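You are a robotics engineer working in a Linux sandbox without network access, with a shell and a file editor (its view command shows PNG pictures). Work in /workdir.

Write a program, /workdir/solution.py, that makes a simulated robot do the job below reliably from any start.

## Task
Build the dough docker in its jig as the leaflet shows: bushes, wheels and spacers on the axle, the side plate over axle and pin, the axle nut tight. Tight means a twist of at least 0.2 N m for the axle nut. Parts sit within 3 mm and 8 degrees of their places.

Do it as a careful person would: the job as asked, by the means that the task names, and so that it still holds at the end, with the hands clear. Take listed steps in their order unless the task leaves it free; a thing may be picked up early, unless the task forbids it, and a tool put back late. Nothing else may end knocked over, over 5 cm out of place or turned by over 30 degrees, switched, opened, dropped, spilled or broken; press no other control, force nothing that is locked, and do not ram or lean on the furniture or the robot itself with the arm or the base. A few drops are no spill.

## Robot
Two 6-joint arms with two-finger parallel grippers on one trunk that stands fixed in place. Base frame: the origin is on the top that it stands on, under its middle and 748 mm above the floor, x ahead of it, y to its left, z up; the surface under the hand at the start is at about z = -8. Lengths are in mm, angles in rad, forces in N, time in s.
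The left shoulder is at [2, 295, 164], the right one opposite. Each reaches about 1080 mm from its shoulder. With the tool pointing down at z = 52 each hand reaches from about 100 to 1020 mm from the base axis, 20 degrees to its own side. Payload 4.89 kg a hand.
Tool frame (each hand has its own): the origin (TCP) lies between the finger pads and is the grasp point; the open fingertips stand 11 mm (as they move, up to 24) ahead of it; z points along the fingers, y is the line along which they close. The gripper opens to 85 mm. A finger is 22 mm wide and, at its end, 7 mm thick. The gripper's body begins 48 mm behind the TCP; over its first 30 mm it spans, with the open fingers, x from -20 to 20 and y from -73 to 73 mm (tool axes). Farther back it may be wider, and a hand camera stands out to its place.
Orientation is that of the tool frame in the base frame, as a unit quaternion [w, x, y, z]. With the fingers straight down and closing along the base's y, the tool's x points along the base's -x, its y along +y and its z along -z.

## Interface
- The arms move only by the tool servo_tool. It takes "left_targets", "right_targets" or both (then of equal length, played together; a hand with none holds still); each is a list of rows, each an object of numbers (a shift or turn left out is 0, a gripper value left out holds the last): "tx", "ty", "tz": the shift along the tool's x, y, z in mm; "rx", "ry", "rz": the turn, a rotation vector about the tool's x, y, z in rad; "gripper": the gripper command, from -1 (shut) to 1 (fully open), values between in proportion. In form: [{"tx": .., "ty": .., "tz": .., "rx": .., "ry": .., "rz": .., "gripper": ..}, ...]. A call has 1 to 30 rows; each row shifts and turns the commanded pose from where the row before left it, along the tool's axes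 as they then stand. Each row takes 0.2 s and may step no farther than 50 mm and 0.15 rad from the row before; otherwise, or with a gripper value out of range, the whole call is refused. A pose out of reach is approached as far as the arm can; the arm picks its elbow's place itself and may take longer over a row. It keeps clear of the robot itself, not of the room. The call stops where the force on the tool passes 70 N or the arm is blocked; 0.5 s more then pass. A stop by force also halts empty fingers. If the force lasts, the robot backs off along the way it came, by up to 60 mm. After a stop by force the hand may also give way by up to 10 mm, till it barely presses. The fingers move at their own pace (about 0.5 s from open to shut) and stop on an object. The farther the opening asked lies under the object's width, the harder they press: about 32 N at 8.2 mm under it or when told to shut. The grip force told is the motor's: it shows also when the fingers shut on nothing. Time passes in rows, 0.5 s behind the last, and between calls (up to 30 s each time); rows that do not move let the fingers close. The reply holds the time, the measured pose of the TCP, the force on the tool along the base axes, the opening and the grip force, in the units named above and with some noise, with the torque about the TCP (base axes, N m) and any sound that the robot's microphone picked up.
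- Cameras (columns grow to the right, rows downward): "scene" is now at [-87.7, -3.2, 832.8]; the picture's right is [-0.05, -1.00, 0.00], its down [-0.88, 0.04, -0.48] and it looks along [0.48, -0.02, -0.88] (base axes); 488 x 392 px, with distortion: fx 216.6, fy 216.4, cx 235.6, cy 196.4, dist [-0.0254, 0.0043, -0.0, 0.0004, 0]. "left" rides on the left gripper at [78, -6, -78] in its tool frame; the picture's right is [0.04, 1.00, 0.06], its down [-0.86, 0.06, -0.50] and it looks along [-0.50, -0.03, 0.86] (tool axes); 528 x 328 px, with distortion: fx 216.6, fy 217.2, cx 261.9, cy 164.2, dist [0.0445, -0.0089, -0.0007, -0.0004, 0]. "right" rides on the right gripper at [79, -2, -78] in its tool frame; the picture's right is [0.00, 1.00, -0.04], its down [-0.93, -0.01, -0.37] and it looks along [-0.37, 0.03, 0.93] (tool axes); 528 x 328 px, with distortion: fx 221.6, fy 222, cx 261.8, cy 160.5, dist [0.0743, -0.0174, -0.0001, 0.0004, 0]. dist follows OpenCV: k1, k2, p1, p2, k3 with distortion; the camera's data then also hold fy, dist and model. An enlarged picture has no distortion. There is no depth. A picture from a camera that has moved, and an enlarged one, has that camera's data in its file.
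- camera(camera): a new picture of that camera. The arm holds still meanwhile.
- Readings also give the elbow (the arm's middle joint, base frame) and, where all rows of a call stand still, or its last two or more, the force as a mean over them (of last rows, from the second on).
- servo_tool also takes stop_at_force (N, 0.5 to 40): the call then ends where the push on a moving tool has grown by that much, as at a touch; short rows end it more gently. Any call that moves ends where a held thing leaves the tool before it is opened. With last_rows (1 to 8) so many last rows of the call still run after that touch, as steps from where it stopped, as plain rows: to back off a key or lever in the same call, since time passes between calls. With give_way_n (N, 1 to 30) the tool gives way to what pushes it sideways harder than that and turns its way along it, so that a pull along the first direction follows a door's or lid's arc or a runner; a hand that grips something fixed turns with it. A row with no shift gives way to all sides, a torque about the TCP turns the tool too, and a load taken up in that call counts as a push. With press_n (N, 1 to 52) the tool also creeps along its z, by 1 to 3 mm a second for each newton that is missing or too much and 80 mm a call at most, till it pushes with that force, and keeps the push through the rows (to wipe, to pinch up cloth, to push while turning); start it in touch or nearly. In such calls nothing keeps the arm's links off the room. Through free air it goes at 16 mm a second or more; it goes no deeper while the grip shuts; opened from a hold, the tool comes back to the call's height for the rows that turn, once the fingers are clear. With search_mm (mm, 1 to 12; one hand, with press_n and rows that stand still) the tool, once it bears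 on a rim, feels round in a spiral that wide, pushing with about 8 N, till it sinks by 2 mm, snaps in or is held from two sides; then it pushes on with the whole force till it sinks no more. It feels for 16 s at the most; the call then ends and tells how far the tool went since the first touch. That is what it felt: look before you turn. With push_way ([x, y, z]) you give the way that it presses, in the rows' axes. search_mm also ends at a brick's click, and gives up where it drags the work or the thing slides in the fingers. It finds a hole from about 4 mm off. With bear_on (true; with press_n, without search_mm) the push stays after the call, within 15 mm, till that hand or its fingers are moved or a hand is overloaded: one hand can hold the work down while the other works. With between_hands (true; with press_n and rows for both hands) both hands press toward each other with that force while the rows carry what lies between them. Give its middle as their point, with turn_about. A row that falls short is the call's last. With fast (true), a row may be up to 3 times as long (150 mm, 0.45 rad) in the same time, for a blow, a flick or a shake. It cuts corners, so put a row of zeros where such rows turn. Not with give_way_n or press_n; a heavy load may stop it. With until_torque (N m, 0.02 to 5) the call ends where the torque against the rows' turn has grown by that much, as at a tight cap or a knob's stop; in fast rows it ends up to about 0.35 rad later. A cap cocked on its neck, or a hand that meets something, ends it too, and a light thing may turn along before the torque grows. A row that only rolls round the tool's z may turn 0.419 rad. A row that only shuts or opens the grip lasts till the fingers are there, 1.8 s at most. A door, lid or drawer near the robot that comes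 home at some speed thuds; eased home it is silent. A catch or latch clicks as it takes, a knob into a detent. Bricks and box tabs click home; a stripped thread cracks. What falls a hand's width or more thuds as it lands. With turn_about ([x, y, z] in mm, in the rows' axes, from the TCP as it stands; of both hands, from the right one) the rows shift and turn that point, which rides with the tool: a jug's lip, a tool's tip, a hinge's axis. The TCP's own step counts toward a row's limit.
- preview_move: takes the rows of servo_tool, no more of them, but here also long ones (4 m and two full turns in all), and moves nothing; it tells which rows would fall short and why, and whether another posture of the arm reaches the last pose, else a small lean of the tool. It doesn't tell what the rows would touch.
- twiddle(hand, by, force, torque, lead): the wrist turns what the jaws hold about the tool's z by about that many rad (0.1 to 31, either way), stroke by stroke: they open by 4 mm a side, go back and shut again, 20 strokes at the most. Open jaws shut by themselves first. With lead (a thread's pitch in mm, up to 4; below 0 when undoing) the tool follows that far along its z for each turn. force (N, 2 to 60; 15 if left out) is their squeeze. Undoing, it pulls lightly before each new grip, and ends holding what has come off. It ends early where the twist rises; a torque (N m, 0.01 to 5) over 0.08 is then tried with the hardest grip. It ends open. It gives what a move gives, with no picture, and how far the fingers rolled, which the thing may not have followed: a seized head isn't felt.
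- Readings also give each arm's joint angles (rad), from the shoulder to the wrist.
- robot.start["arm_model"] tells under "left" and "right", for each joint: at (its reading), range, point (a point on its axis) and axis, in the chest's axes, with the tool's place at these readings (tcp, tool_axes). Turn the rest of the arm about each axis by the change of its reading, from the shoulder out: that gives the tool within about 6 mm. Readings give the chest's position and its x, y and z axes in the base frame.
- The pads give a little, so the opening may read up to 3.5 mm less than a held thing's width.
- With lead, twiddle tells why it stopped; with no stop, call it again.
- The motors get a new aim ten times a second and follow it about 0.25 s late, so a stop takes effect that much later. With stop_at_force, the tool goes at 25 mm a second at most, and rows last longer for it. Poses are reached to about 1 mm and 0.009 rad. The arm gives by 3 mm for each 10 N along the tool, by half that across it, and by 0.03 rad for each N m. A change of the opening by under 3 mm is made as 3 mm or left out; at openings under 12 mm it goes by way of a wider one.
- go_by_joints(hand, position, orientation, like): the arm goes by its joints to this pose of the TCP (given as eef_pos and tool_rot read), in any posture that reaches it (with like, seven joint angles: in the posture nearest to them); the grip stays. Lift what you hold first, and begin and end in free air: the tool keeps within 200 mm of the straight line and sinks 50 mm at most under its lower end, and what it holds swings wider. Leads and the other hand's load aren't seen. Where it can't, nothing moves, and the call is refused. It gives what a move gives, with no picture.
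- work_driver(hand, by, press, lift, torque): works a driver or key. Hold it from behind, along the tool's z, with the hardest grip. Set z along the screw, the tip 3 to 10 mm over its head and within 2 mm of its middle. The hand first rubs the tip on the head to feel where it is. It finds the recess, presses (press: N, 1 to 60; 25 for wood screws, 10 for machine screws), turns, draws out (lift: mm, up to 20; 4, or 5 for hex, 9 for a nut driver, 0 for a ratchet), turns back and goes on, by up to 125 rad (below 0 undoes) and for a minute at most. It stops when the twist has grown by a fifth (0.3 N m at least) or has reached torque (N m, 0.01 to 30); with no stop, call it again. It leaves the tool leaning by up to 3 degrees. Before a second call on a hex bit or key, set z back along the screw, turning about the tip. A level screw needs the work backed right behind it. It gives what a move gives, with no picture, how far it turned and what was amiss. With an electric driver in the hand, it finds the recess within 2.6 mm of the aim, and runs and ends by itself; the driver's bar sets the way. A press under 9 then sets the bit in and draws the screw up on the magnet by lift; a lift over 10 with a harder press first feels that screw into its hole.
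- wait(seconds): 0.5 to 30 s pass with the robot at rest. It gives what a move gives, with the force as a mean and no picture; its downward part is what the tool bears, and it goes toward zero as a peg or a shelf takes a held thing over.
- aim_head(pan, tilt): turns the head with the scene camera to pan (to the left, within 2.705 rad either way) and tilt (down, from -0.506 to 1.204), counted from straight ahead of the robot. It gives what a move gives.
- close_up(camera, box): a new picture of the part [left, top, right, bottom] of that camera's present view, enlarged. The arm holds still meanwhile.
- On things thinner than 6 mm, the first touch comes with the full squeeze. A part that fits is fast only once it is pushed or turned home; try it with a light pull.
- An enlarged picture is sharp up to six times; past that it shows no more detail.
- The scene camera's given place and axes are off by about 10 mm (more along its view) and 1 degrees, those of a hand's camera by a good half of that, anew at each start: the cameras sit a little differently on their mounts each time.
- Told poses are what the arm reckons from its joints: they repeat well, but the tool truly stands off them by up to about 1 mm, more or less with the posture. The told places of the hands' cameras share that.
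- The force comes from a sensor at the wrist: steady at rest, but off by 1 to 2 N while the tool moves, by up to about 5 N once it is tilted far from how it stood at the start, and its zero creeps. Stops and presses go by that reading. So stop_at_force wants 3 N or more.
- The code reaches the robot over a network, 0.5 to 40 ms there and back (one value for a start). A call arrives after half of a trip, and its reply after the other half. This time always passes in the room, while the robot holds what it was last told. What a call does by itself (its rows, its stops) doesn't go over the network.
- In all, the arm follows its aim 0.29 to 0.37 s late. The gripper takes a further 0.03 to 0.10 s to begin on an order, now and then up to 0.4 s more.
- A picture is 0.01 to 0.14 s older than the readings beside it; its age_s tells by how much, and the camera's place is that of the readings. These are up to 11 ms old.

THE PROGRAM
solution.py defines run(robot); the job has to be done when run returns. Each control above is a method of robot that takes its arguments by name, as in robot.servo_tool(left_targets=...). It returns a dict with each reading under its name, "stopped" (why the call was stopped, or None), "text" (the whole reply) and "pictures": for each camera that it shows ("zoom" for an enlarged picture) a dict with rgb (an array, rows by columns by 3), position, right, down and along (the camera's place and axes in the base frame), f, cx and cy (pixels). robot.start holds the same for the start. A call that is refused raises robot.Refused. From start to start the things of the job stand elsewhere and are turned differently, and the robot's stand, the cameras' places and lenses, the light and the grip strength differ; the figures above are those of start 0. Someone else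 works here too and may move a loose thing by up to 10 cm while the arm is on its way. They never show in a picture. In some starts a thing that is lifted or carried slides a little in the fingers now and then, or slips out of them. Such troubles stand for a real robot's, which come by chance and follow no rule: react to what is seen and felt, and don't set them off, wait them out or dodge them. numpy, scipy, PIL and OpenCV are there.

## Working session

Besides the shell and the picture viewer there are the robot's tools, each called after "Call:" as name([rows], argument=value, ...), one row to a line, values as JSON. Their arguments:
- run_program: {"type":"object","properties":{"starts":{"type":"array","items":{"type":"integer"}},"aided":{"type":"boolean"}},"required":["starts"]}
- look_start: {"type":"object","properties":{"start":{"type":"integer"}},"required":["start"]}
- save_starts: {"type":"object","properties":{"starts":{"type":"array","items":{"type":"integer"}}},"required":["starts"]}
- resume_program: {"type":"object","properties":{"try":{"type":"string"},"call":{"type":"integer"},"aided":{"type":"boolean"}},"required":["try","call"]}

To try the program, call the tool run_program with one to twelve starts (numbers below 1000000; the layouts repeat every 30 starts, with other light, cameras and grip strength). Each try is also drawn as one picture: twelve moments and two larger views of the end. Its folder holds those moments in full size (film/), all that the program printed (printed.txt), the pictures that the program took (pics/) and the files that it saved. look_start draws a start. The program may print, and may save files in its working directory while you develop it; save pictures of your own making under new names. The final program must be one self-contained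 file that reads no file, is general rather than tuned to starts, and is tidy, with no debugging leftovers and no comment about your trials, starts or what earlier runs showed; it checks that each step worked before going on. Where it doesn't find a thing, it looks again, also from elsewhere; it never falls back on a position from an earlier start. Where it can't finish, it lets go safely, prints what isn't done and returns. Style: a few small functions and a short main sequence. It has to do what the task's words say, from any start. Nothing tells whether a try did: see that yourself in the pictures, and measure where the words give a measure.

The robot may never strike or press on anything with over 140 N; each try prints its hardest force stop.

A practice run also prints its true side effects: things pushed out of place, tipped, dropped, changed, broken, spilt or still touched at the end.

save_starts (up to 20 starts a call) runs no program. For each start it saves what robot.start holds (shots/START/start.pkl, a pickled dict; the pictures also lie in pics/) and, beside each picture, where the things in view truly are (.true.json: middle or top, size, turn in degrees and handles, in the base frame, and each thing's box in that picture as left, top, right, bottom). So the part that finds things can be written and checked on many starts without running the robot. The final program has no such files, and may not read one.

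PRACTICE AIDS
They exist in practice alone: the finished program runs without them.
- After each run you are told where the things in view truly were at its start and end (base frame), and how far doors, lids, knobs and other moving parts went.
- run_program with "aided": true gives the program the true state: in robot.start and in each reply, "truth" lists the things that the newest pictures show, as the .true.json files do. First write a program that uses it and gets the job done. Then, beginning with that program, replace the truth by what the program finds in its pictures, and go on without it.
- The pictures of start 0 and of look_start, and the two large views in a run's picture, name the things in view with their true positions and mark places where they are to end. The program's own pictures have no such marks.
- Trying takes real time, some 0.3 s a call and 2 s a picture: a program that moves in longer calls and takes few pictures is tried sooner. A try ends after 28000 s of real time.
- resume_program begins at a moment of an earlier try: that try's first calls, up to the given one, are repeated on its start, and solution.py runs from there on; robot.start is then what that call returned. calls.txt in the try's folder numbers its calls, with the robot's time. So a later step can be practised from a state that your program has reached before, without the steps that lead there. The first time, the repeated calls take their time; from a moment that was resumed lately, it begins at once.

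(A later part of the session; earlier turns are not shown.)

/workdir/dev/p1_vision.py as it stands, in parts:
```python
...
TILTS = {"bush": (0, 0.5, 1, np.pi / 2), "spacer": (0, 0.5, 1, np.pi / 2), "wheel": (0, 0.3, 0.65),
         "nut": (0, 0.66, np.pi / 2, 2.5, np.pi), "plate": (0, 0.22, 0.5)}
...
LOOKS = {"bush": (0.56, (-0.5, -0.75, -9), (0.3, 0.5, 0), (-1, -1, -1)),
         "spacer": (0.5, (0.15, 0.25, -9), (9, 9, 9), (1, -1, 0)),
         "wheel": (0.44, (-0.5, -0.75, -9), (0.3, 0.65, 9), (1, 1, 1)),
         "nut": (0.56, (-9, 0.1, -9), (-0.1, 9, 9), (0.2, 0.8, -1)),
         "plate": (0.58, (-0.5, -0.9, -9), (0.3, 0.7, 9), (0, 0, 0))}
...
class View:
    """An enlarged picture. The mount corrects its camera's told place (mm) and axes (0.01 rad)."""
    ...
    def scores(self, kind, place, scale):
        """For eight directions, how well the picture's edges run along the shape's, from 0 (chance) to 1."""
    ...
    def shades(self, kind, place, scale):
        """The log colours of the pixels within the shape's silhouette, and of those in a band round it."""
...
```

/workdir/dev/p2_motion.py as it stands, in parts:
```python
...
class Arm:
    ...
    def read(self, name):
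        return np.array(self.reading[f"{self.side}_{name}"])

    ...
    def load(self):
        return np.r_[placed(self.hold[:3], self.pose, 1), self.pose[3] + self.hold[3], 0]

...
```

```bash
cd /workdir/dev; cat p3_bench.py
```

```text
# ---------------------------------------------------------------- the bench

HALF_DEPTH, HALF_LENGTH = 448, 615  # of the table, which has walls behind it and at its right end
# Boxes (x0, x1, half width, height) that enclose the jig with the docker, the leaning leaflet and the walls.
BULK = {"jig": [(-35, 205, 50, 14.5), (-24, 200, 24, 24), (41, 63, 24, 74), (136, 200, 24, 100), (57, 192, 15, 103),
                (-28, 28, 14, 138), (-22, 22, 22, 138), (-14, 14, 28, 138), (-13, 65, 13, 170)],
        "leaflet": [(x - 101, 100, 214, 1.7 * (x + 16)) for x in range(0, 160, 16)],
        "back wall": [(HALF_DEPTH - 15, 3000, 3000, 3000)], "end wall": [(HALF_LENGTH - 15, 3000, 3000, 3000)]}
# Poses of the left hand (the right one mirrors them) from which, or past which, the table is searched.
LOOKOUTS = [(500, 400, 400, 0, 0), (440, 160, 420, 0, 0), (380, 330, 300, -1.5, 0.3), (400, 480, 300, 0.5, 0.4)]
HOVER = 72


class Bench:
    """The robot at its table: what is known to stand where, and the ways between."""

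    def __init__(self, robot):
        self.arms = {side: Arm(robot, side) for side in SIDE}
        self.scene = Camera(robot, "scene")
        self.scale, self.table, self.fixtures = 0.97, np.array([340.0, 0, -5, 0, 0]), {}
        self.parts, self.wood, self.surveyed = [], np.empty((0, 3)), False
        self.astray = set()  # the kinds of which a part may have fallen
        self.blanks = []  # the places at which a close look showed no part
        self.tried = []  # the grasps tried in the present step
        self.tight = False  # whether the nut has taken the torque
        self.random = np.random.default_rng(0)

    def other(self, arm):
        return next(other for other in self.arms.values() if other is not arm)

    def loaded_arm(self):
        return next((arm for arm in self.arms.values() if arm.holds), None)

    def arm_at_axle(self):
        return next((arm for arm in self.arms.values()
                     if np.linalg.norm((arm.pose - raised(arm.frame, 200))[:3]) < 110), None)

    def room(self, body):
        """How far each of these balls keeps from the fixtures; below 0 where it is in one."""
        room = np.full(len(body), np.inf)
        for name, (place, scale) in self.fixtures.items():
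            x, y, z = ((body[:, :3] - place[:3]) @ turn(place[3])).T[:, :, None]
            x0, x1, half, height = scale * np.array(BULK[name]).T
            outside = np.array([np.maximum(x0 - x, x - x1), abs(y) - half, z - height])
            distance = np.linalg.norm(np.maximum(outside, 0), axis=0) + np.minimum(outside.max(0), 0)
            room = np.minimum(room, distance.min(1) - body[:, 3])
        return room

    def in_the_open(self, points, eye, margin):
        """Which points lie over the table, where the eye sees them past the fixtures."""
        rays = np.linspace(points, points + 0.6 * (eye - points), 60).reshape(-1, 3)
        within = (abs((points - self.table[:3]) @ turn(self.table[3])) < [HALF_DEPTH, HALF_LENGTH, np.inf]).all(-1)
        return within & (self.room(np.c_[rays, np.full(len(rays), margin)]).reshape(60, -1).min(0) > 0)

    def forget(self, place):
        self.parts = [(kind, known) for kind, known in self.parts if np.linalg.norm((known - place)[:2]) > 13]

    def note(self, kind, place):
        self.forget(place)
        self.parts.append((kind, place))

    def scan(self, camera, x, y, reach=140):
        """Note the parts and the loose wood that the camera sees round this spot of the table."""
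        middle = np.array([x, y, self.table[2]])
        view = camera.look(middle, reach + 20)
        if view is None:
            return
        found = [(merit, kind, place) for kind, (least, *_) in LOOKS.items() for merit, place
                 in view.spot(kind, middle, self.scale, reach, least, TILTS[kind] if kind in self.astray else (0,))]
        for _, kind, place in sorted(found, key=lambda entry: entry[0]):
            if (self.in_the_open(raised(place, 26)[:3], view.eye, 0)
                    and all(np.linalg.norm((place - blank)[:2]) > 6 for blank in self.blanks)):
                self.note(kind, place)
        steps = np.arange(-reach, reach, 6)
        grid = middle + [(dx, dy, 14) for dx in steps for dy in steps]
        red, green, blue = view.colour(grid).T + 5
        warm = (red > 1.5 * blue) & (red > 1.1 * green) & view.shows(grid) & self.in_the_open(grid, view.eye, 8)
        wood = np.vstack([self.wood, grid[binary_opening(warm.reshape(len(steps), -1), np.ones((2, 2))).ravel()]])
        self.wood = wood[cdist(wood[:, :2], [(0, 0)] + [place[:2] for _, place in self.parts]).min(1) > 22]

    def clutter(self, but=None):
        """Balls that fill the loose things, but for the part at the given place."""
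        things = [np.c_[self.wood + [0, 0, dz], np.full(len(self.wood), 4)] for dz in (-8, 12, 32)]
        for kind, place in self.parts:
            if place is not but:
                half, radius = (28, 14) if kind == "plate" else (0, RADIUS[kind] * self.scale)
                things.append(balls([(*placed([(-half, 0, 5), (half, 0, 5)], place, self.scale), radius)]))
        return np.vstack(things + [balls(MAST)])

    def clearance(self, arm, pose, gap, beside):
        """How far the arm keeps from table, fixtures, itself and the balls beside it; below 0 if out of reach."""
        joints, links = arm.posture(pose)
        if (joints < JOINT_LIMITS[0]).any() or (joints > JOINT_LIMITS[1]).any():
            return -100
        hand, wrist = arm.hand(pose, gap), balls(links[5:])
        whole = np.vstack([hand, wrist, balls(links[2:5])])
        return min(self.room(whole).min(), gap_between(whole, beside), gap_between(hand, balls(links[4:5])) + 15,
                   gap_between(np.vstack([hand, wrist]), balls(links[:3])) - 25,
                   (whole[:, 2] - whole[:, 3])[whole[:, 3] > 18].min() - self.table[2])

    def ease(self, arm, pose, gap, clutter):
        """The least room that the hand has on its way down to the pose, with the other one parked."""
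        return min(gap_between(hand_balls(pose, gap), clutter),
                   *(self.clearance(arm, raised(pose, dz), gap, self.other(arm).parked) for dz in (0, HOVER)))

    def routes(self, start, goal):
        """Ways from start to goal as lists of corners, the plainest first."""
        yield [start, goal]
        low, high = sorted([start, goal], key=lambda pose: pose[2])
        for rise, share in itertools.product((0, 60, 130, 200), (0.7, 0.4, 0)):
            foot = low + share * (high - low) * [1, 1, 0, 1, 1]
            corners = [low, foot, raised(foot, high[2] + rise - low[2]), raised(high, rise), high]
            yield corners if low is start else corners[::-1]
        bound = np.r_[np.maximum(np.maximum(abs(start[:2]), abs(goal[:2])), 480), 500, 9, 1]
        for spread in np.linspace(0.2, 1, 1500):
            detour = spread * self.random.normal([40, 0, 120, 0, 0], [110, 110, 80, 0.6, 0.3], (2, 5))
            yield [start, *np.clip([start, goal] + detour, -bound, bound), goal]

    def rise(self, arm):
        """Draw the hand straight up if it is down among the things."""
        for dz in range(0, 200, 10):
            pose = raised(arm.pose, dz)
            if pose[2] > self.table[2] + HOVER - 10 and self.room(arm.hand(pose, arm.gap)).min() > -3:
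                return arm.move(raised(pose, 30)) if dz else None

    def go(self, arm, goal):
        """Bring the hand to the pose by a way that is clear and stays above the loose things."""
        self.rise(arm)
        start, goal = arm.pose, arm.unwound(goal)
        if (abs(goal - start) < [3, 3, 3, 0.03, 0.03]).all():
            return
        beside = self.other(arm).body(self.other(arm).pose)
        here, there = (self.clearance(arm, pose, arm.gap, beside) for pose in (start, goal))
        needed = min(25, here - 3, max(there - 3, -4))
        lowest = min(start[2], goal[2]) - 1
        ways = (np.vstack([line(a, b) for a, b in zip(corners, corners[1:])]) for corners in self.routes(start, goal))
        clear = (way for way in ways
                 if all(pose[2] > lowest and self.clearance(arm, pose, arm.gap, beside) > needed for pose in way))
        for way in itertools.islice(clear, 25):
            if arm.reaches(way):
                return arm.follow(way)
        raise Trouble(f"the {arm.side} hand finds no clear way")

    def park(self, lookout=0):
        for arm in sorted(self.arms.values(), key=lambda arm: -SIDE[arm.side] * arm.pose[1]):
            self.go(arm, arm.lookouts[lookout])

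    def reach(self, arm, goal):
        """Park the other hand, and bring this one to the pose."""
        self.go(self.other(arm), self.other(arm).lookouts[0])
        self.go(arm, goal)
```

```bash
cd /workdir/dev; cat p4_job.py
```

```text
# ---------------------------------------------------------------- finding things

def find_table(bench):
    """Find the table as the oblong whose rim is cooler in colour than what lies beyond; note the walls."""
    def contrast(place, band):
        rims = [placed(oblong(-HALF_DEPTH - d, HALF_DEPTH + d, HALF_LENGTH + d, 0, 40), place, 1) for d in (-band, band)]
        inside, outside = (np.log(view.colour(rim) + 5) @ [-1, 0.75, 0.25] for rim in rims)
        return np.clip(inside - outside, -0.2, 0.2).mean()

    view = bench.scene.look(bench.table[:3], 900)
    for band in (28, 12):
        places = [bench.table + band * np.array([x, y, 0, yaw / 400, 0])
                  for x, y, yaw in itertools.product(range(-5, 6), repeat=3)]
        bench.table = best((contrast(place, band), place) for place in places)
    bench.fixtures.update({"back wall": (bench.table, 1), "end wall": (bench.table - [0, 0, 0, np.pi / 2, 0], 1)})


def place_lookouts(bench):
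    """Give each arm its lookouts, drawn in as far as the walls ask."""
    for arm in bench.arms.values():
        arm.lookouts = np.multiply(LOOKOUTS, [1.0, SIDE[arm.side], 1, SIDE[arm.side], 1])
        for pose in arm.lookouts:
            while bench.room(hand_balls(pose, 85)).min() < 30:
                pose[:2] *= 0.98
        arm.parked = arm.body(arm.lookouts[0])


def find_jig(bench):
    view = bench.scene.look([350, 0, 0], 350)
    score, place = view.match("jig", np.array([260, 0, bench.table[2], 0, 0]), bench.scale, 240,
                              np.arange(-0.8, 0.81, 0.025), 2)[0]
    if score < 0.33:
        raise Trouble("the jig is not to be seen")
    bench.fixtures["jig"] = place, bench.scale


def find_leaflet(bench):
    view, found = bench.scene.look([[550, 0, 0], [700, 0, 250]], 380), []
    for scale, y in itertools.product(np.arange(0.86, 1.15, 0.02), range(-200, 201, 100)):
        place = np.array([620, y, bench.table[2], 0, 0])
        for reach, sway, cell in ((150, 0.5, 10), (40, 0.1, 7), (25, 0.05, 4)):
            score, place = view.match("leaflet", place, scale, reach, place[3] + np.linspace(-sway, sway, 13), cell)[0]
        found.append((score, place, scale))
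    score, place, scale = max(found, key=lambda entry: entry[0])
    if score < 0.55:
        raise Trouble("the leaflet is not to be seen")
    bench.fixtures["leaflet"] = place, scale


def over_frame(bench, yaw, lean, offset):
    """The pose, turned against the jig, that has the frame's top at this offset in the tool's axes."""
    jig = bench.fixtures["jig"][0]
    pose = np.array([0, 0, 0, jig[3] + yaw, lean])
    pose[:3] = placed([26, 0, 155], jig, bench.scale) - tool_axes(pose) @ offset
    return pose


def overlook_jig(bench, arm):
    """Correct the jig's rough place by a look from high above it."""
    jig = bench.fixtures["jig"][0]
    bench.reach(arm, over_frame(bench, bench.random.normal(0, 0.1), 0, (-10, 0, 130)))
    view = arm.camera.look_at("jig", jig, bench.scale, 50)
    place = best(view.match("jig", raised(jig, dz), bench.scale, 60, jig[3] + np.linspace(-0.06, 0.06, 7), 1.5)[0]
                 for dz in (-20, -10, 0, 10, 20))
    bench.fixtures["jig"] = raised(place, jig[2] - place[2]), bench.scale


def measure_jig(bench, arm):
    """Look at the jig from all round: that gives its place and size, and the hand camera's mount."""
    arm.camera.mount[:], sightings = 0, []
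    if bench.other(arm).frame is None:
        overlook_jig(bench, arm)
    for yaw, lean, offset in ((0, 0, (40, 0, 110)), (1.3, 0, (0, 0, 60)), (1.3, 0.5, (0, 0, 60)),
                              (-1.3, -0.4, (0, 0, 60)), (-1.3, 0, (0, 0, 60)), (0, 0, (-26, 0, 50))):
        bench.reach(arm, over_frame(bench, yaw * SIDE[arm.side] + bench.random.normal(0, 0.03), lean, offset))
        sightings += [(arm.camera.look_at(kind, *bench.fixtures["jig"], 22), kind) for kind in ("jig", "frame")]
    places, bench.scale = calibrate(sightings, *bench.fixtures["jig"], 1)
    bench.fixtures["jig"], bench.table[2] = (places["jig"], bench.scale), places["jig"][2]
    arm.frame, arm.scale = sightings[-1][0].refine("frame", places["frame"], bench.scale), bench.scale


def adjust_scene_camera(bench):
    calibrate([(bench.scene.look_at("jig", *bench.fixtures["jig"], 50), "jig")], *bench.fixtures["jig"], 0)


def from_lookouts(bench, look, *arguments):
    """Have a look, and have it again with the arms elsewhere while it fails."""
    for lookout in range(len(LOOKOUTS)):
        try:
            bench.park(lookout)
            return look(bench, *arguments)
        except Trouble as trouble:
            reason = trouble
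    raise reason


def survey(bench, kind):
    """Search the whole table anew; the hand cameras join in while no part of this kind shows."""
    bench.wood = np.empty((0, 3))
    for camera in [bench.scene] + [arm.camera for arm in bench.arms.values()]:
        for tile in itertools.product((-290, -30, 230), range(-520, 521, 260)):
            bench.scan(camera, *(bench.table[:2] + tile))
        if kind in dict(bench.parts):
            bench.surveyed = True
            return
    bench.astray.add(kind)
    raise Trouble(f"no {kind} is to be seen")


def search(bench, kind):
    """See to it that a part of this kind is noted; places that showed none are tried again in the end."""
    if not bench.surveyed or kind not in dict(bench.parts):
        try:
            from_lookouts(bench, survey, kind)
        except Trouble:
            bench.blanks = []
            from_lookouts(bench, survey, kind)


def get_bearings(bench):
    find_table(bench)
    place_lookouts(bench)
    for look in (find_leaflet, find_jig):
        from_lookouts(bench, look)
    for arm in bench.arms.values():
        from_lookouts(bench, measure_jig, arm)
    for look in (adjust_scene_camera, find_leaflet):
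        from_lookouts(bench, look)


def sightings(arm, kind, guess, reach, least, *ways):
    """(merit, place) wherever the hand camera shows such a part near the guess."""
    view = arm.camera.look_at(kind, guess, arm.scale, reach + 6)
    return view.spot(kind, guess, arm.scale, reach, least, *ways) if view else []


def sight(arm, kind, guess, reach):
    """The place of a level part that is expected near the guess, or None."""
    return best(sightings(arm, kind, guess, reach, 0.33, [tilt for tilt in TILTS[kind] if tilt % np.pi == 0]))


def locate(bench, arm, kind, guess):
    """The place of a loose part, or None. One that may have fallen onto something is looked at from two sides."""
    guess = raised(guess, arm.frame[2] - guess[2])
    if kind not in bench.astray:
        return best(sightings(arm, kind, guess, 25, 0.5, TILTS[kind]))
    asides = [arm.pose + np.r_[point, 0, 0] for point in circle(50, 20, count=8)]
    looks, slopes, pairs = [], [], []
    for pose in (arm.pose, best((bench.clearance(arm, p, arm.gap, bench.other(arm).parked), p) for p in asides)):
        bench.go(arm, pose)
        looks.append(sightings(arm, kind, guess, 25, 0.35, TILTS[kind], (0, 10, 20)))
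        slopes.append(np.r_[arm.camera.slope(guess), 1, 0, 0])
    parallax = slopes[0] - slopes[1]
    for (merit, first), (more, second) in itertools.product(*looks):
        apart = change(kind, first, second + (first[2] - second[2]) * slopes[1])
        rise = apart @ parallax / (parallax @ parallax)
        rise = rise if first[2] + rise > guess[2] + 3 else guess[2] - first[2]
        misfit = np.linalg.norm((apart - rise * parallax) * [1, 1, 0, 10, 40])
        pairs.append((merit + more - 0.04 * misfit, first + rise * slopes[0]))
    return best(pair for pair in pairs if pair[0] > 0.8)


# ---------------------------------------------------------------- taking and setting down

WIDTH = {"bush": 18.2, "spacer": 23.7, "wheel": 53, "nut": 25.7, "plate": 26.2}
LEANS = (-0.55, -0.3, 0, 0.3, 0.6, 1.02)

# A grasp is fit if the part can be mounted as it is held. Any other one serves to lay the part
# elsewhere, with the hand at the lean that rights it best, and leaves it with the tilt `rest`.
Grasp = namedtuple("Grasp", "arm place pose width opening fit laying rest")


def pinch(point, yaw, lean, gap):
    """The pose that has the fingers' lowest corners at the point's height, on both sides of it."""
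    pose = np.r_[raised(point, 11 * np.sin(abs(lean)))[:3], yaw, lean]
    pose[:3] -= tool_axes(pose)[:, 2] * fingertip(gap) + turn(yaw)[:, 0] * 8 * lean
    return pose


def grasps(arm, kind, place):
    """All the ways in which this hand might take the part; a leaning one only along its level line."""
    tilt = place[4]
    waist = arm.scale * (WAIST[kind] * np.cos(tilt) + tilting(kind, tilt)[1][2])
    steps = range(0, 20, 10 if 0 < tilt < np.pi else {"wheel": 2, "plate": 5}.get(kind, 1))
    for step, lean, play in itertools.product(steps, LEANS, (14, 7)):
        lengthwise = kind == "plate" and step % 2
        width = arm.scale * (78 if lengthwise else WIDTH[kind])
        pose = arm.unwound(pinch(raised(place, max(waist - 6, 1.2)), place[3] + step * np.pi / 10, lean, width))
        flat = 0.25 + wrap(lean + (tilt if step else -tilt) - 0.25, 2 * np.pi if kind == "nut" else np.pi)
        laying, fit = np.clip(flat, min(LEANS), max(LEANS)), not (lean or tilt or lengthwise)
        yield Grasp(arm, place, pose, width, min(width + play, 85), fit, laying, abs(flat - laying))


def choose(bench, kind):
    """The grasp with the most room and the least bother; one like those already tried counts less."""
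    def merit(grasp, clutter):
        arm, place, pose, width, opening, fit, _, rest = grasp
        room = bench.ease(arm, pose, opening, clutter)
        bother = 1.5 * (not fit) + 3 * rest + abs(pose[4]) + 0.1 * abs(pose[3]) - SIDE[arm.side] * pose[1] / 1000
        bother += sum(0.5 + (old.arm is arm) * (1 + np.cos(pose[3] - old.pose[3])) / 2
                      for old in bench.tried if np.linalg.norm((place - old.place)[:2]) < 20)
        return min(room, 3) + min(room, 20) / 20 + (opening - width) / 10 - bother

    parts = [(place, bench.clutter(place)) for name, place in bench.parts if name == kind]
    return best((merit(grasp, clutter), grasp) for place, clutter in parts for arm in bench.arms.values()
                for grasp in grasps(arm, kind, place))


def approach(bench, kind):
    """Bring an open hand over a part of this kind; give the grasp as a close look corrects it."""
    for allowed in (6, 8, 12):
        grasp = choose(bench, kind)
        arm, known = grasp.arm, grasp.place
        bench.tried.append(grasp)
        bench.reach(arm, raised(grasp.pose, HOVER))
        arm.grip(grasp.opening)
        bench.forget(known)
        place = locate(bench, arm, kind, known)
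        if place is None:
            bench.blanks.append(known)
            break
        bench.note(kind, place)
        shift = change(kind, known, place)
        if np.linalg.norm(shift * [1, 1, 1, 40, 40]) < allowed:
            return grasp._replace(place=place, pose=grasp.pose + shift)
        bench.tried.pop()
    bench.scan(arm.camera, *known[:2])
    raise Trouble(f"the {kind} is not where it was seen")


def take(bench, kind, grasp):
    """Feel down to the part and shut the fingers on it."""
    arm, place, pose = grasp[:3]
    bench.go(arm, raised(pose, HOVER - 10))
    if arm.feel(pose, 6):
        arm.move(raised(arm.pose, 3))
    if arm.pose[2] > pose[2] + 6:
        arm.move(raised(pose, HOVER))
        bench.scan(arm.camera, *place[:2], 80)
        raise Trouble(f"something is in the way at the {kind}")
    arm.grip(0)
    bench.forget(place)
    if abs(arm.gap - grasp.width) > (3 if grasp.fit else 10):
        arm.grip(grasp.opening)
        raise Trouble(f"the fingers missed the {kind}")
    arm.holds, arm.hold = kind, np.r_[(place - arm.pose)[:3] @ turn(pose[3]) * [1, 0, 1], place[3] - pose[3]]


def free_spot(bench, grasp):
    """The (place, pose) at which the grasped part is best laid on the table, to be easy to take again."""
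    arm, clutter, options = grasp.arm, bench.clutter(), []
    for x, y in itertools.product(range(200, 500, 30), range(-330, 331, 30)):
        ball = np.array([[x, y, arm.frame[2], RADIUS[arm.holds]]])
        free = min(bench.room(ball)[0] - 30, gap_between(ball, clutter), np.hypot(x, abs(y) - abs(arm.base[1])) - 300)
        for yaw in (arm.pose[3], 0, -1.5, 1.5) if free > 5 else ():
            poses = [pinch(ball[0], yaw, lean, arm.gap) for lean in (grasp.laying, grasp.pose[4], 0)]
            room = min(15, *(bench.ease(arm, pose, arm.gap + 12, clutter) for pose in poses))
            merit = min(free, 40) + 3 * room - np.linalg.norm((poses[0] - arm.pose) * [1, 1, 0, 50, 0]) / 20
            options.append((merit, (np.r_[ball[0, :3], yaw + arm.hold[3], 0], poses[0])))
    return best(options)


def lay_down(bench, arm):
    """Lay the held part on a free spot of the table."""
    bench.rise(arm)
    place, pose = free_spot(bench, bench.tried[-1])
    bench.reach(arm, raised(pose, HOVER))
    if not arm.feel(raised(pose, 10), 5):
        arm.feel(raised(pose, -4), 4, 1)
    bench.note(arm.holds, place)
    arm.let_go()
    arm.move(raised(pose, HOVER))


# ---------------------------------------------------------------- building

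STEPS = ["bush"] + ["wheel", "spacer"] * 4 + ["wheel", "bush", "plate", "nut"]
FIRST_SEAT, SHOULDER, AXLE_TIP = 21.3, 151.8, 167.5
STAGGER, PALM, PITCH, TORQUE = np.pi / 20, 42, 1.0, 0.35


def seat(arm, step):
    """Where this step's part belongs, as this hand sees the frame. The wheels' pins are staggered."""
    kind = STEPS[step]
    stacked = FIRST_SEAT + sum(HEIGHT[under] for under in STEPS[:step])
    foot = {"plate": (26, 0, SHOULDER), "nut": (0, 0, SHOULDER + HEIGHT["plate"])}.get(kind, (0, 0, stacked))
    stagger = (STAGGER if step % 4 == 3 else -STAGGER) if kind == "wheel" else 0
    return np.r_[placed(foot, arm.frame, arm.scale), arm.frame[3] + stagger, 0]


def headroom(arm, place):
    """How far the axle's tip stands above this place."""
    return arm.frame[2] + arm.scale * AXLE_TIP - place[2]


def height_on_axle(bench, arm, step):
    """How far above its seat this step's part shows on the axle: 0 if it is home, None if it isn't there."""
    kind, goal = STEPS[step], seat(arm, step)
    for yaw in (0, 0.7, -0.7):
        try:
            bench.reach(arm, over_frame(bench, yaw, -0.25, (-30, 0, 65)))
        except Trouble:
            continue
        for height in (0, headroom(arm, goal) - 4):
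            place, slope = sight(arm, kind, raised(goal, height), 10), arm.camera.slope(raised(goal, height))
            if place is not None:
                offset = (goal - place)[:2]
                rise = offset @ slope / (slope @ slope) if height else 0
                if np.linalg.norm(offset - rise * slope) < 3:
                    return height + rise
    return None


def line_up(bench, arm, goal):
    """Bring the held part over the axle and look how it sits; give the pose that puts it at the goal."""
    kind, pose = arm.holds, np.r_[goal[:2], goal[2] - arm.hold[2], goal[3], 0]
    bench.reach(arm, raised(pose, headroom(arm, goal) + 25))
    place = sight(arm, kind, arm.load, 12)
    if place is None or place[4] or np.linalg.norm((place - arm.load)[:2]) > 1.8 + 0.2 * len(bench.tried):
        raise Trouble(f"the {kind} has slid in the fingers")
    twist = change(kind, place, goal)[3]
    pose[:2], pose[3] = (goal[:3] + turn(twist) @ (arm.pose[:3] - place[:3]))[:2], arm.pose[3] + twist
    arm.move(raised(pose, headroom(arm, goal) + 6))
    return pose


def take_on_axle(bench, arm, step, height):
    """Grip a part where it is caught on the axle; give the pose that puts it in its seat."""
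    kind = STEPS[step]
    grasp = next(grasp for grasp in grasps(arm, kind, raised(seat(arm, step), height)) if grasp.fit)
    bench.tried.append(grasp)
    arm.grip(grasp.opening)
    take(bench, kind, grasp)
    return raised(grasp.pose, -height)


def lower(arm, pose, enough):
    """Feel the held part down toward the pose, till it is no more than this much above it."""
    aim, first = pose[:2], raised(pose, max(enough - 6, -2))
    for attempt in range(6):
        arm.feel(np.r_[aim, min(first[2], arm.pose[2]), first[3:]], 9, 1.5)
        if arm.pose[2] < pose[2] + enough:
            return
        if attempt > 1:
            arm.search()
        aim = arm.pose[:2]
    raise Trouble(f"the {arm.holds} does not go on")


def tighten(bench, arm):
    """Run the nut down till it is tight; one that has jammed before is eased off first."""
    arm.holds = None
    if bench.tight:
        bench.tight = False
        arm.call("twiddle", hand=arm.side, by=-6, lead=-PITCH)
    for _ in range(6):
        stop = arm.call("twiddle", hand=arm.side, by=20, lead=PITCH, torque=TORQUE)
        bench.tight = "torque asked" in (stop or "")
        if bench.tight:
            return


def push_home(bench, arm, step, pose):
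    """Put the held part down the axle toward the pose and let go of it."""
    kind, above = STEPS[step], headroom(arm, seat(arm, step))
    lower(arm, pose, above - {"nut": 1.5, "plate": 11}.get(kind, 20))
    if kind == "nut":
        tighten(bench, arm)
    else:
        arm.feel(raised(pose, max(-2, above + arm.hold[2] - PALM)), 6)
    arm.let_go()
    arm.move(raised(arm.pose, pose[2] + above + 25 - arm.pose[2]))


def advance(bench, step, height):
    """Do what this step's part needs next: to be laid down, pushed on from this height on the axle, or fetched."""
    if bench.loaded_arm():
        return lay_down(bench, bench.loaded_arm())
    if height is not None:
        arm = bench.arm_at_axle()
        return push_home(bench, arm, step, take_on_axle(bench, arm, step, height))
    grasp = approach(bench, STEPS[step])
    take(bench, STEPS[step], grasp)
    if grasp.fit:
        push_home(bench, grasp.arm, step, line_up(bench, grasp.arm, seat(grasp.arm, step)))


def build(bench, step):
    """Do one step of the leaflet, anew as long as its part doesn't show in its seat."""
    kind, height, bench.tried = STEPS[step], None, []
    for _ in range(36):
        if height is None and not bench.loaded_arm():
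            search(bench, kind)
        try:
            advance(bench, step, height)
        except Trouble as trouble:
            print(f"step {step + 1}: {trouble}")
            if not bench.loaded_arm():
                bench.surveyed = False
                bench.astray.add(kind)
        arm = bench.arm_at_axle()
        height = height_on_axle(bench, arm, step) if arm and not arm.holds else None
        if height == 0 and (bench.tight or kind != "nut"):
            return
    raise Trouble(f"the {kind} could not be fitted")


def run(robot):
    bench, done = Bench(robot), 0
    try:
        get_bearings(bench)
        for step in range(len(STEPS)):
            build(bench, step)
            done += 1
    except (Trouble, robot.Refused) as trouble:
        print(f"Stopped: {trouble}. Not fitted: {', '.join(STEPS[done:])}.")
    try:
        if bench.loaded_arm():
            lay_down(bench, bench.loaded_arm())
        bench.park()
    except (Trouble, robot.Refused) as trouble:
        print(f"The hands are not parked: {trouble}.")
```

```bash
cd /workdir/dev; cat p9_debug.py x_slip.py; cat an2.py cand2.py; cat lg.sh; ls; ls cal; ls /workdir /workdir/runs 2>/dev/null | head -60
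```

```text
# ======== debugging (not in the final)
import pickle,time
np.set_printoptions(precision=1,suppress=True,linewidth=170)
LOG=open('log.txt','w'); SIGHTS=[]; PICS=[]
def log(*a): print(*a,file=LOG,flush=True)
def fmt(x):
    if isinstance(x,np.ndarray): return '['+' '.join(('%.1f' if i<3 else '%.2f')%v for i,v in enumerate(x))+']' if x.ndim==1 else str(x.shape)
    if isinstance(x,(tuple,list)): return '('+','.join(fmt(v) for v in x if not isinstance(v,Bench))+')'
    if isinstance(x,Arm): return x.side
    if isinstance(x,Camera): return x.name
    if isinstance(x,float): return '%.1f'%x
    return str(x)
def traced(f):
    def g(*a,**k):
        log('>',f.__name__,fmt(a)); t=time.process_time()
        try: r=f(*a,**k)
        except Exception as e: log('! ',f.__name__,repr(e)); raise
        log('<',f.__name__,fmt(r),'cpu %.1f'%(time.process_time()-t)); return r
    g.__name__=f.__name__
    return g
for _n in 'find_jig find_leaflet measure_jig adjust_scene_camera locate approach take free_spot height_on_axle take_on_axle line_up lower tighten build'.split(): globals()[_n]=traced(globals()[_n])
_survey=survey
def survey(b,kind):
    t=time.process_time()
    try: _survey(b,kind)
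    finally: log('SURVEY',kind,len(b.parts),fmt(sorted(b.parts,key=lambda p:p[0]!=kind)),'wood',len(b.wood),'cpu %.0f'%(time.process_time()-t))
_sightings=sightings
def sightings(arm,kind,guess,*a):
    n=len(PICS); f=_sightings(arm,kind,guess,*a); r=best(f)
    if len(PICS)>n:
        v=View(PICS[-1],arm.camera.mount)
        SIGHTS.append(dict(n=n,call=PICS[-1]['call'],side=arm.side,kind=kind,guess=guess,found=r,mount=arm.camera.mount.copy(),scale=arm.scale,pose=arm.pose,holds=arm.holds,args=a))
        T=[(t['centre'],t['tilt']) for t in PICS[-1]['truth'] or [] if kind in t['name'] and np.linalg.norm(t['centre']-raised(guess,7)[:3])<(35 if guess[2]<5 else 12)]
        log('  SIGHT',PICS[-1]['call'],kind,fmt(guess),'->',None if r is None else fmt(np.r_[r[:3]-guess[:3],r[3:]])+' ev %.2f'%v.evidence(kind,r,arm.scale),T or '')
    return f
_init=Bench.__init__; BENCH=[]
def _i(s,r): _init(s,r); BENCH.append(s)
Bench.__init__=_i
class Spy:
    def __init__(s,r): s.r=r; s.start=r.start; s.Refused=r.Refused; s.n=0
    def __getattr__(s,k):
        def f(**a):
            r=getattr(s.r,k)(**a); s.n+=1
            if k=='close_up': PICS.append(dict(r['pictures']['zoom'],call=s.n,cam=a['camera'],truth=r.get('truth')))
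            elif k=='preview_move':
                if 'fall short' in r['text']: log('   preview',r['text'][:200].replace('\n',' '))
            elif k!='camera':
                h=a.get('hand') or ('left' if 'left_targets' in a else 'right')
                extra=[l for l in r['text'].split('\n') if l and not l.startswith(('left_','right_','t:','chest','head','stopped','left joints','right joints'))]
                log('   %d %s %s t%.0f'%(s.n,k[:5],h[0],r['t']),len(a.get(h+'_targets',[])),{x:y for x,y in a.items() if 'targets' not in x} or '',r[h+'_eef_pos'],'F',r[h+'_ft_force'],'gap',r[h+'_finger_gap'],r[h+'_grasp_force'],(r['stopped'] or '').replace('; the commanded pose now lies on the row\'s line, as far along as the tool got',''),extra or '')
            return r
        return f
_run=run
def run(robot):
    t=time.time(); spy=Spy(robot)
    try:
        _run(spy)
        if 'EXTRA' in globals(): EXTRA(BENCH[0])
    finally:
        b=BENCH[0]
        log('FIX',fmt(b.table),{k:(fmt(p),round(s,3)) for k,(p,s) in b.fixtures.items()},[(fmt(a.frame),a.scale,fmt(a.camera.mount)) for a in b.arms.values()])
        pickle.dump(dict(pics=PICS,sights=SIGHTS,fix=b.fixtures,table=b.table,scene=b.scene.mount,arms={s:(a.frame,a.scale,a.camera.mount) for s,a in b.arms.items()}),open('dbg.pkl','wb'))
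        print('real %.0f s, %d calls, %d pics'%(time.time()-t,spy.n,len(PICS)))


# experiment: resume an earlier try with its calibration, let the held part fall on the way, and recover it
import glob
def adopt(robot):
    b=Bench(robot); me=robot.start['pictures']['scene']['position']
    for f in sorted(glob.glob('/workdir/dev/cal/*.pkl')):
        d=pickle.load(open(f,'rb'))
        if np.linalg.norm(np.subtract(d['eye'],me))<1: break
    else: raise SystemExit('no calibration')
    five=lambda p:np.r_[p[:4],0]
    find_table(b); place_lookouts(b)
    b.fixtures.update({k:(five(p),s) for k,(p,s) in d['fix'].items()}); b.scene.mount[:]=d['scene']
    b.scale=d['fix']['jig'][1]; b.table[2]=d['fix']['jig'][0][2]
    for s,a in b.arms.items(): a.frame,a.scale,a.camera.mount[:]=five(d['arms'][s][0]),*d['arms'][s][1:]
    return b
def _run(robot):
    b=adopt(robot); rng=np.random.default_rng(SEED+int(abs(robot.start['left_eef_pos'][0])*10)); real=line_up; left=[]
    def dropper(bench,arm,goal):
        if not left: return real(bench,arm,goal)
        share=left.pop(0)
        if share>=1:
            pose=real(bench,arm,goal); arm.move(raised(arm.pose,(share-1)*100)); arm.holds=None; arm.grip(85); log('DROPPED over the axle'); print('drop',share); raise Trouble('dropped')
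        top=arm.unwound(np.r_[goal[:2],arm.frame[2]+215,goal[3],0]); b.go(b.other(arm),b.other(arm).lookouts[0]); b.rise(arm)
        def follow(way):
            i=max(int(share*len(way)),1); rows=arm.rows(way[:min(i+2,30)]); r=rows[arm.side+'_targets']; r[max(len(r)-4,0)]['gripper']=1.0
            arm.holds=None; arm.call('servo_tool',**rows); log('DROPPED at',fmt(way[i])); print('drop',share)
        arm.follow=follow
        try: b.go(arm,top)
        finally: del arm.follow
        raise Trouble('dropped')
    globals()['line_up']=dropper
    for step,drops in PLAN:
        left[:]=drops
        for n in range(3):
            try: build(b,step); print('built',step); break
            except Trouble as t:
                print('GAVE UP',t)
                if 'seen' in str(t): return
    b.park()
exec(open('/workdir/dev/tv.py').read())
C=pickle.load(open('/workdir/dev/feat.pkl','rb')); R=pickle.load(open('/workdir/dev/cand.pkl','rb')); ims=[];lab=[]
for kind in TILTS:
    L=[c for c in C if c['kind']==kind]
    L=[c for c in L if not any(d['n']==c['n'] and d['score']>c['score'] and np.linalg.norm((d['place']-c['place'])[:2])<45 for d in L)]
    T=sorted([c for c in L if c['dist']<36],key=lambda c:c['score']); F=sorted([c for c in L if c['dist']>=36],key=lambda c:-c['score'])
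    print(kind,'true',len(T),np.array([c['score'] for c in T[:12]]),'\n  false',len(F),np.array([c['score'] for c in F[:16]]))
    for c in T[:5]+F[:9]+[T[-1]]*(9-len(F[:9])):
        j=R[c['n']][0]; v=Lite(j[1],j[2])
        ims.append(crop(v,raised(c['place'],8),n=130)); lab.append('%s %s %.1f\n%.2f %s\n%d %d'%(c['name'],kind,c['place'][4],c['score'],c['dist']<36,*c['place'][:2]))
sheet(ims,14,labels=lab)
import os; os.environ['OMP_NUM_THREADS']='1'
exec(open('/workdir/dev/tv.py').read())
cv2.setNumThreads(1)
from multiprocessing import Pool
NAME={'end bush':'bush','spacer ring':'spacer','pin wheel':'wheel','axle nut':'nut','side plate':'plate'}
J=[j for j,o in pickle.load(open('/workdir/dev/cand.pkl','rb'))]
TAB={0:(315,-75,-.1),30:(315,-75,-.1),1:(352,-62,.06),2:(365,-87,-.22),3:(365,-63,.03),4:(353,-25,-.19),5:(278,-63,-.03),6:(327,63,-.25),7:(327,-12,.1),9:(390,-38,-.16),10:(340,75,.16),11:(340,25,.09)}
b=fake_bench(pickle.load(open('/workdir/shots/0/start.pkl','rb')))
def work(n):
    name,p,m,middle,scale,T,fix=J[n]; v=View(p,m); out=[]
    t=TAB[int(name[1:] if name[0]=='d' else name[0])]; b.table=np.array([t[0],t[1],middle[2],t[2],0]); b.fixtures=fix
    for kind in TILTS:
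        for e,place in v.spot(kind,middle,scale,140,0.35,TILTS[kind] if kind in('nut','bush') or n%4==0 else (0,)):
            near=[(np.hypot(*(np.array(t['centre'][:2])-place[:2])),t['tilt']) for t in T if NAME.get(t['name'])==kind]
            dist,tt=min(near) if near else (999,0)
            if b.in_the_open(raised(place,26)[:3],v.eye,0): out.append(dict(n=n,name=name,kind=kind,merit=e,score=v.evidence(kind,place,scale),place=place,dist=dist,tt=tt))
    return out
with Pool(2) as P: R=P.map(work,range(len(J)),1)
pickle.dump(sum(R,[]),open('/workdir/dev/feat.pkl','wb')); print(len(R))
#!/bin/bash
# compact log view
grep -v "^< \(take\|lower\|build\|seated\|tighten\)\|^> \(take\|free_spot\|lower\|approach\|seated\)" $1/log.txt | sed -e 's/; the commanded pose.*one//; s/ servo / /; s/{.stop_at_force.: \([0-9]*\)}/f\1/; s/the force on the tool changed by as much as was asked/touch/; s/ (\(left\|right\) hand)//; s/ F \[[^]]*\]//; s/(the readings are from after the stop)//; s/ cpu.*//' | cut -c1-${2:-200}
an.py
an2.py
base.py
cal
cal5.pkl
cand.pkl
cand.py
cand2.py
d3.pkl
d4.pkl
e1.py
e2.py
e3.py
e4.py
e5.py
e6.py
e7.py
ed.py
feat.pkl
feat.py
feat2.py
lg.sh
lib.py
mk.sh
mkcal.py
mont.py
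p0_head.py
p1_vision.py
p2_motion.py
p3_bench.py
p4_job.py
p9_debug.py
ph.py
pl.py
reg.py
rows5.pkl
s12.pkl
sv.py
t1.py
t2.py
t3.py
tn.py
tv.py
v0.py
x_drop.py
x_leaf.py
x_slip.py
012_start1.pkl
012_start3.pkl
012_start4.pkl
/workdir:
__pycache__
dev
dev_v1
dev_v2
pics
runs
shots
solution.py
start0

/workdir/runs:
002_start0
003_start0
004_start0
005_start0
006_start0
007_start5
008_start1
008_start10
008_start11
008_start2
008_start3
008_start30
008_start4
008_start6
008_start7
008_start8
008_start9
009_start0
010_start0
011_start8
012_start0
012_start1
012_start2
012_start3
012_start4
012_start5
013_start2
013_start6
```

```bash
cd /workdir/dev; cat tv.py; cat > an3.py <<'EOF'
exec(open('/workdir/dev/tv.py').read())
C=pickle.load(open('/workdir/dev/feat.pkl','rb')); R=pickle.load(open('/workdir/dev/cand.pkl','rb'))
out=[]
for kind in TILTS:
    L=[c for c in C if c['kind']==kind]
    out+=[c for c in L if not any(d['n']==c['n'] and d['merit']>c['merit'] and np.linalg.norm((d['place']-c['place'])[:2])<(45 if kind in('plate','wheel') else 15) for d in L)]
out.sort(key=lambda c:c['n']); last=None
for c in out:
    if c['n']!=last: j=R[c['n']][0]; v=View(j[1],j[2]); last=c['n']
    kind,place,scale=c['kind'],c['place'],j[4]
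    (inside, around), (_, low, high, mix) = v.shades(kind, place, scale), LOOKS[kind]
    (red, green, blue), scores = np.median(inside, 0), v.scores(kind, place, scale)
    between = (np.median(inside @ mix) + np.median(around @ mix)) / 2
    c['contrast']=np.subtract(*(np.clip(s @ mix - between, -0.1, 0.1).mean() for s in (inside, around)))
    c['q']=np.percentile(inside@mix,25)-np.percentile(around@mix,75)
    c['tint']=np.array([red + blue - 2 * green, red - blue, green - np.median(around[:, 1])]); c['rg']=red-green
    c['emin']=scores.min(); c['emean']=scores.mean(); c['around']=np.median(around,0); c['inside']=np.median(inside,0)
pickle.dump(out,open('/workdir/dev/feat3.pkl','wb')); print(len(out))
EOF
time python3 an3.py
```

```text
exec(open('/workdir/dev/lib.py').read())
def views(d):
    for p in d['pics']:
        yield p,(d['scene'] if p['cam']=='scene' else d['arms'][p['cam']][2])
class Lite(View):
    def __init__(self,picture,mount):
        self.rgb, self.mount, self.told = picture["rgb"], mount, np.array(picture["position"])
        self.axes = np.array([picture["right"], picture["down"], picture["along"]])
        self.focal, self.middle = picture["f"], np.array([picture["cx"], picture["cy"]])
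def crop(v,pt,mm=45,n=160,im=None):
    c=v.project(np.array(pt[:3],float)); r=mm*v.focal/np.linalg.norm(pt[:3]-v.eye)
    M=np.float32([[n/2/r,0,n/2-c[0]*n/2/r],[0,n/2/r,n/2-c[1]*n/2/r]])
    return cv2.warpAffine(v.rgb if im is None else im,M,(n,n),flags=cv2.INTER_CUBIC)
1214
real	0m6.026s
user	0m5.775s
sys	0m0.242s
```

```bash
cd /workdir/dev; cat > an4.py <<'EOF'
import pickle,numpy as np,matplotlib
EOF
python3 an4.py 2>&1 | tail -1; cat > an4.py <<'EOF'
import pickle,numpy as np
np.set_printoptions(precision=2,suppress=True,linewidth=200)
C=pickle.load(open('/workdir/dev/feat3.pkl','rb'))
for kind in ('bush','nut'):
    L=[c for c in C if c['kind']==kind]
    T=sorted([c for c in L if c['dist']<12],key=lambda c:c['score']); F=sorted([c for c in L if c['dist']>=36],key=lambda c:-c['score'])
    print(kind,len(T),len(F))
    A=np.array([[c['score'],c['emin'],c['emean'],c['contrast'],c['q'],*c['tint'],c['rg']] for c in T])
    print('  true min',A.min(0),'\n  true 10%',np.percentile(A,10,0),'\n  true max',A.max(0))
    for c in T[:6]+F[:16]: print('  ','T' if c['dist']<12 else 'F',c['name'],'%.1f'%c['place'][4],np.array([c['score'],c['emin'],c['emean'],c['contrast'],c['q'],*c['tint'],c['rg']]),c['place'][:2].round())
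EOF
python3 an4.py
```

```text
ModuleNotFoundError: No module named 'matplotlib'
bush 25 499
  true min [ 0.38  0.34  0.42  0.06 -1.46 -0.32 -0.17 -1.1  -0.22] 
  true 10% [ 0.57  0.4   0.6   0.1  -0.44 -0.29 -0.12 -0.97 -0.19] 
  true max [ 1.06  0.82  0.89  0.19  1.84 -0.09  0.15 -0.64 -0.02]
   T 2c173s 1.6 [ 0.38  0.35  0.42  0.06 -1.46 -0.22 -0.04 -0.64 -0.13] [370. 294.]
   T 2c346s 1.6 [ 0.42  0.34  0.5   0.08 -1.22 -0.19 -0.08 -0.68 -0.14] [369. 296.]
   T 2c368s 1.6 [ 0.44  0.37  0.52  0.08 -1.2  -0.17 -0.06 -0.7  -0.12] [369. 296.]
   T d10 0.0 [ 0.75  0.44  0.73  0.16  1.26 -0.12  0.08 -0.92 -0.02] [358. -44.]
   T 6c147s 0.0 [ 0.79  0.57  0.74  0.14  1.09 -0.13  0.08 -0.74 -0.03] [ 270. -106.]
   T 6c148s 0.5 [ 0.85  0.57  0.74  0.17  1.25 -0.14  0.02 -0.77 -0.06] [ 269. -104.]
   F 6c876s 0.0 [ 0.88  0.56  0.73  0.18  1.45 -0.13  0.04 -0.83 -0.04] [315.  -4.]
   F d5 1.6 [ 0.77  0.69  0.8   0.11 -0.43 -0.16  0.38 -0.32  0.11] [267. -60.]
   F d11 1.0 [ 0.74  0.68  0.77  0.11  0.08  0.03 -0.52 -0.99 -0.25] [100. 510.]
   F d10 1.0 [ 0.74  0.68  0.8   0.09  0.17 -0.07 -0.48 -0.94 -0.27] [110. 480.]
   F d1 1.6 [ 0.73  0.66  0.7   0.12  0.02 -0.22  0.43 -1.12  0.11] [ 29. 531.]
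   F d30 0.0 [ 0.7   0.69  0.72  0.06 -0.03 -0.05  0.01 -0.02 -0.02] [125. -58.]
   F d4 0.0 [ 0.7   0.67  0.72  0.05 -0.05 -0.06  0.07 -0.02  0.01] [164.  63.]
   F d30 1.6 [ 0.68  0.66  0.71  0.01 -4.35 -0.3   0.28 -0.07 -0.01] [-91. 281.]
   F d3 0.0 [ 0.68  0.64  0.72  0.03 -0.06 -0.08  0.02 -0.01 -0.03] [369.  97.]
   F d6 0.0 [ 0.67  0.63  0.72  0.03 -0.05 -0.11  0.15 -0.01  0.02] [ 206. -248.]
   F d6 0.0 [ 0.67  0.67  0.67  0.06 -0.03 -0.11  0.13 -0.04  0.01] [ 64. 180.]
   F d11 0.0 [ 0.66  0.65  0.67  0.04 -0.05 -0.02 -0.01 -0.01 -0.01] [97. 85.]
   F 2c166s 0.0 [ 0.65  0.62  0.69  0.02 -0.06 -0.18  0.12 -0.01 -0.03] [ 259. -167.]
   F 2c361s 0.0 [ 0.65  0.61  0.68  0.02 -0.07 -0.18  0.12 -0.01 -0.03] [ 259. -167.]
   F d3 1.0 [ 0.65  0.62  0.68 -0.01 -1.72 -0.13  0.06 -0.   -0.03] [263. 244.]
   F d1 0.0 [ 0.65  0.63  0.67  0.04 -0.06 -0.12  0.17 -0.02  0.02] [102. 164.]
nut 13 154
  true min [ 0.53  0.37  0.51  0.13  0.08 -0.79  0.45 -0.49 -0.04] 
  true 10% [ 0.66  0.44  0.53  0.15  0.34 -0.79  0.46 -0.46 -0.01] 
  true max [ 1.11  0.86  0.9   0.18  0.56 -0.38  1.16  0.52  0.29]
   T 6c453l 3.1 [ 0.53  0.37  0.51  0.13  0.08 -0.42  0.45 -0.24  0.01] [456. 287.]
   T 2c352r 2.5 [ 0.65  0.43  0.57  0.15  0.34 -0.64  0.69 -0.37  0.03] [ 316. -186.]
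   T d7 3.1 [ 0.72  0.48  0.52  0.17  0.56 -0.79  1.16  0.04  0.18] [ 368. -241.]
   T 6c154s 1.6 [ 0.78  0.52  0.63  0.17  0.38 -0.54  0.46 -0.24 -0.04] [456. 289.]
   T d1 0.0 [ 0.84  0.55  0.74  0.16  0.34 -0.38  0.95  0.41  0.29] [ 233. -297.]
   T 2c166s 0.7 [ 0.87  0.63  0.71  0.16  0.52 -0.78  0.91 -0.48  0.06] [ 321. -189.]
   F d2 0.0 [ 0.82  0.72  0.79  0.12  0.05 -0.21  0.43 -0.32  0.11] [ 192. -247.]
   F 2c166s 3.1 [ 0.81  0.69  0.75  0.13  0.07 -0.12  0.55 -0.34  0.22] [ 183. -250.]
   F d30 1.6 [ 0.79  0.76  0.82  0.01 -0.12 -0.17  0.55 -0.67  0.19] [463. -57.]
   F 2c361s 3.1 [ 0.78  0.71  0.77  0.11  0.04 -0.22  0.41 -0.33  0.1 ] [ 182. -249.]
   F d11 1.6 [ 0.77  0.74  0.81  0.07 -0.2  -0.44  0.71 -0.68  0.14] [484.  48.]
   F d11 1.6 [ 0.74  0.7   0.77  0.01 -0.18 -0.29  0.68 -0.1   0.2 ] [255.  27.]
   F d3 1.6 [ 0.72  0.72  0.73  0.01 -0.16 -0.18  0.42 -0.89  0.12] [521. -50.]
   F d7 1.6 [ 0.7   0.69  0.7   0.01 -0.15 -0.24  0.55 -0.72  0.15] [477.  16.]
   F 6c875s 2.5 [ 0.67  0.61  0.73  0.02 -0.02 -0.11  0.19  0.44  0.04] [ 341. -212.]
   F 6c443s 2.5 [ 0.67  0.61  0.73  0.02 -0.02 -0.11  0.19  0.45  0.04] [ 341. -212.]
   F 6c147s 2.5 [ 0.67  0.61  0.73  0.02 -0.01 -0.12  0.18  0.45  0.03] [ 341. -212.]
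   F d9 1.6 [ 0.66  0.61  0.71  0.1  -0.01 -0.16  1.09 -0.72  0.47] [538. -83.]
   F d11 0.0 [ 0.66  0.49  0.69  0.12  0.09 -0.22  1.04 -0.76  0.41] [475. -52.]
   F d4 1.6 [ 0.66  0.63  0.68  0.03 -0.27 -0.27  0.69 -0.75  0.21] [508. -36.]
   F d9 1.6 [ 0.66  0.63  0.68  0.08 -0.02 -0.1   0.8  -0.08  0.35] [385. -20.]
   F d6 2.5 [ 0.64  0.61  0.68  0.02 -0.01 -0.11  0.19  0.3   0.04] [ 336. -234.]
```

```bash
cd /workdir/dev; cat reg.py; cat lib.py | head -40
```

```text
exec(open('/workdir/dev/tv.py').read())
S=pickle.load(open('/workdir/dev/s12.pkl','rb')); print(len(S),[k for k in S[0]])
from collections import defaultdict
G=defaultdict(list)
for s in S:
    v=View(s['pic'],s['mount']); g=np.r_[s['guess'][:4],0]
    cat='held' if s['holds'] else 'table' if g[2]<3 else 'seat'
    f=v.spot(s['kind'],g,s['scale'],{'held':12,'table':25,'seat':8}[cat],0.1)
    e,p=max(f,key=lambda e:e[0]) if f else (0,g)
    G[cat,s['kind'],s['found'] is not None].append(e)
    if s['found'] is not None and np.linalg.norm(p[:2]-s['found'][:2])>0.3: print('moved',cat,s['kind'],s['call'],p[:2]-s['found'][:2],e)
for k in sorted(G): print(k,len(G[k]),np.sort(G[k])[:6],np.max(G[k]).round(2))
import sys,glob,pickle,time,os
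src=''.join(open(f'/workdir/dev/{f}.py').read() for f in ('p0_head','p1_vision','p2_motion','p3_bench','p4_job'))
exec(compile(src,'sol','exec'))
np.set_printoptions(precision=2,suppress=True,linewidth=170)
from PIL import Image,ImageDraw
def load5():
    D={}
    for f in sorted(glob.glob('/workdir/runs/00[78]*/d5.pkl')):
        D[int(f.split('start')[1].split('/')[0])]=pickle.load(open(f,'rb'))
    return dict(sorted(D.items()))
def sheet(ims,cols=3,scale=1,out='/tmp/m.png',labels=None):
    ims=[Image.fromarray(np.uint8(i)) for i in ims]
    W=max(i.width for i in ims);H=max(i.height for i in ims)
    m=Image.new('RGB',(W*cols,H*((len(ims)+cols-1)//cols))); d=ImageDraw.Draw(m)
    for i,im in enumerate(ims):
        m.paste(im,((i%cols)*W,(i//cols)*H))
        if labels: d.text(((i%cols)*W+3,(i//cols)*H+3),str(labels[i]),fill=(255,255,0))
    if scale!=1: m=m.resize((int(m.width*scale),int(m.height*scale)),Image.LANCZOS)
    m.save(out)
def draw(im,v,kind,place,scale,col=(0,255,0)):
    for s in v.project(placed(edges(kind,place,scale,v.eye),place,scale)):
        if np.abs(s).max()<5000: cv2.line(im,tuple(np.int32(s[0]*16)),tuple(np.int32(s[1]*16)),col,1,cv2.LINE_AA,4)
import types
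def fake_bench(start):
    return Bench(types.SimpleNamespace(start=start))
def setpose(arm,pose):
    arm.reading={arm.side+'_eef_pos':np.array(pose[:3],float),arm.side+'_tool_rot':np.roll(Rotation.from_matrix(tool_axes(pose)).as_quat(),1),arm.side+'_finger_gap':85,arm.side+'_grasp_force':0}
```

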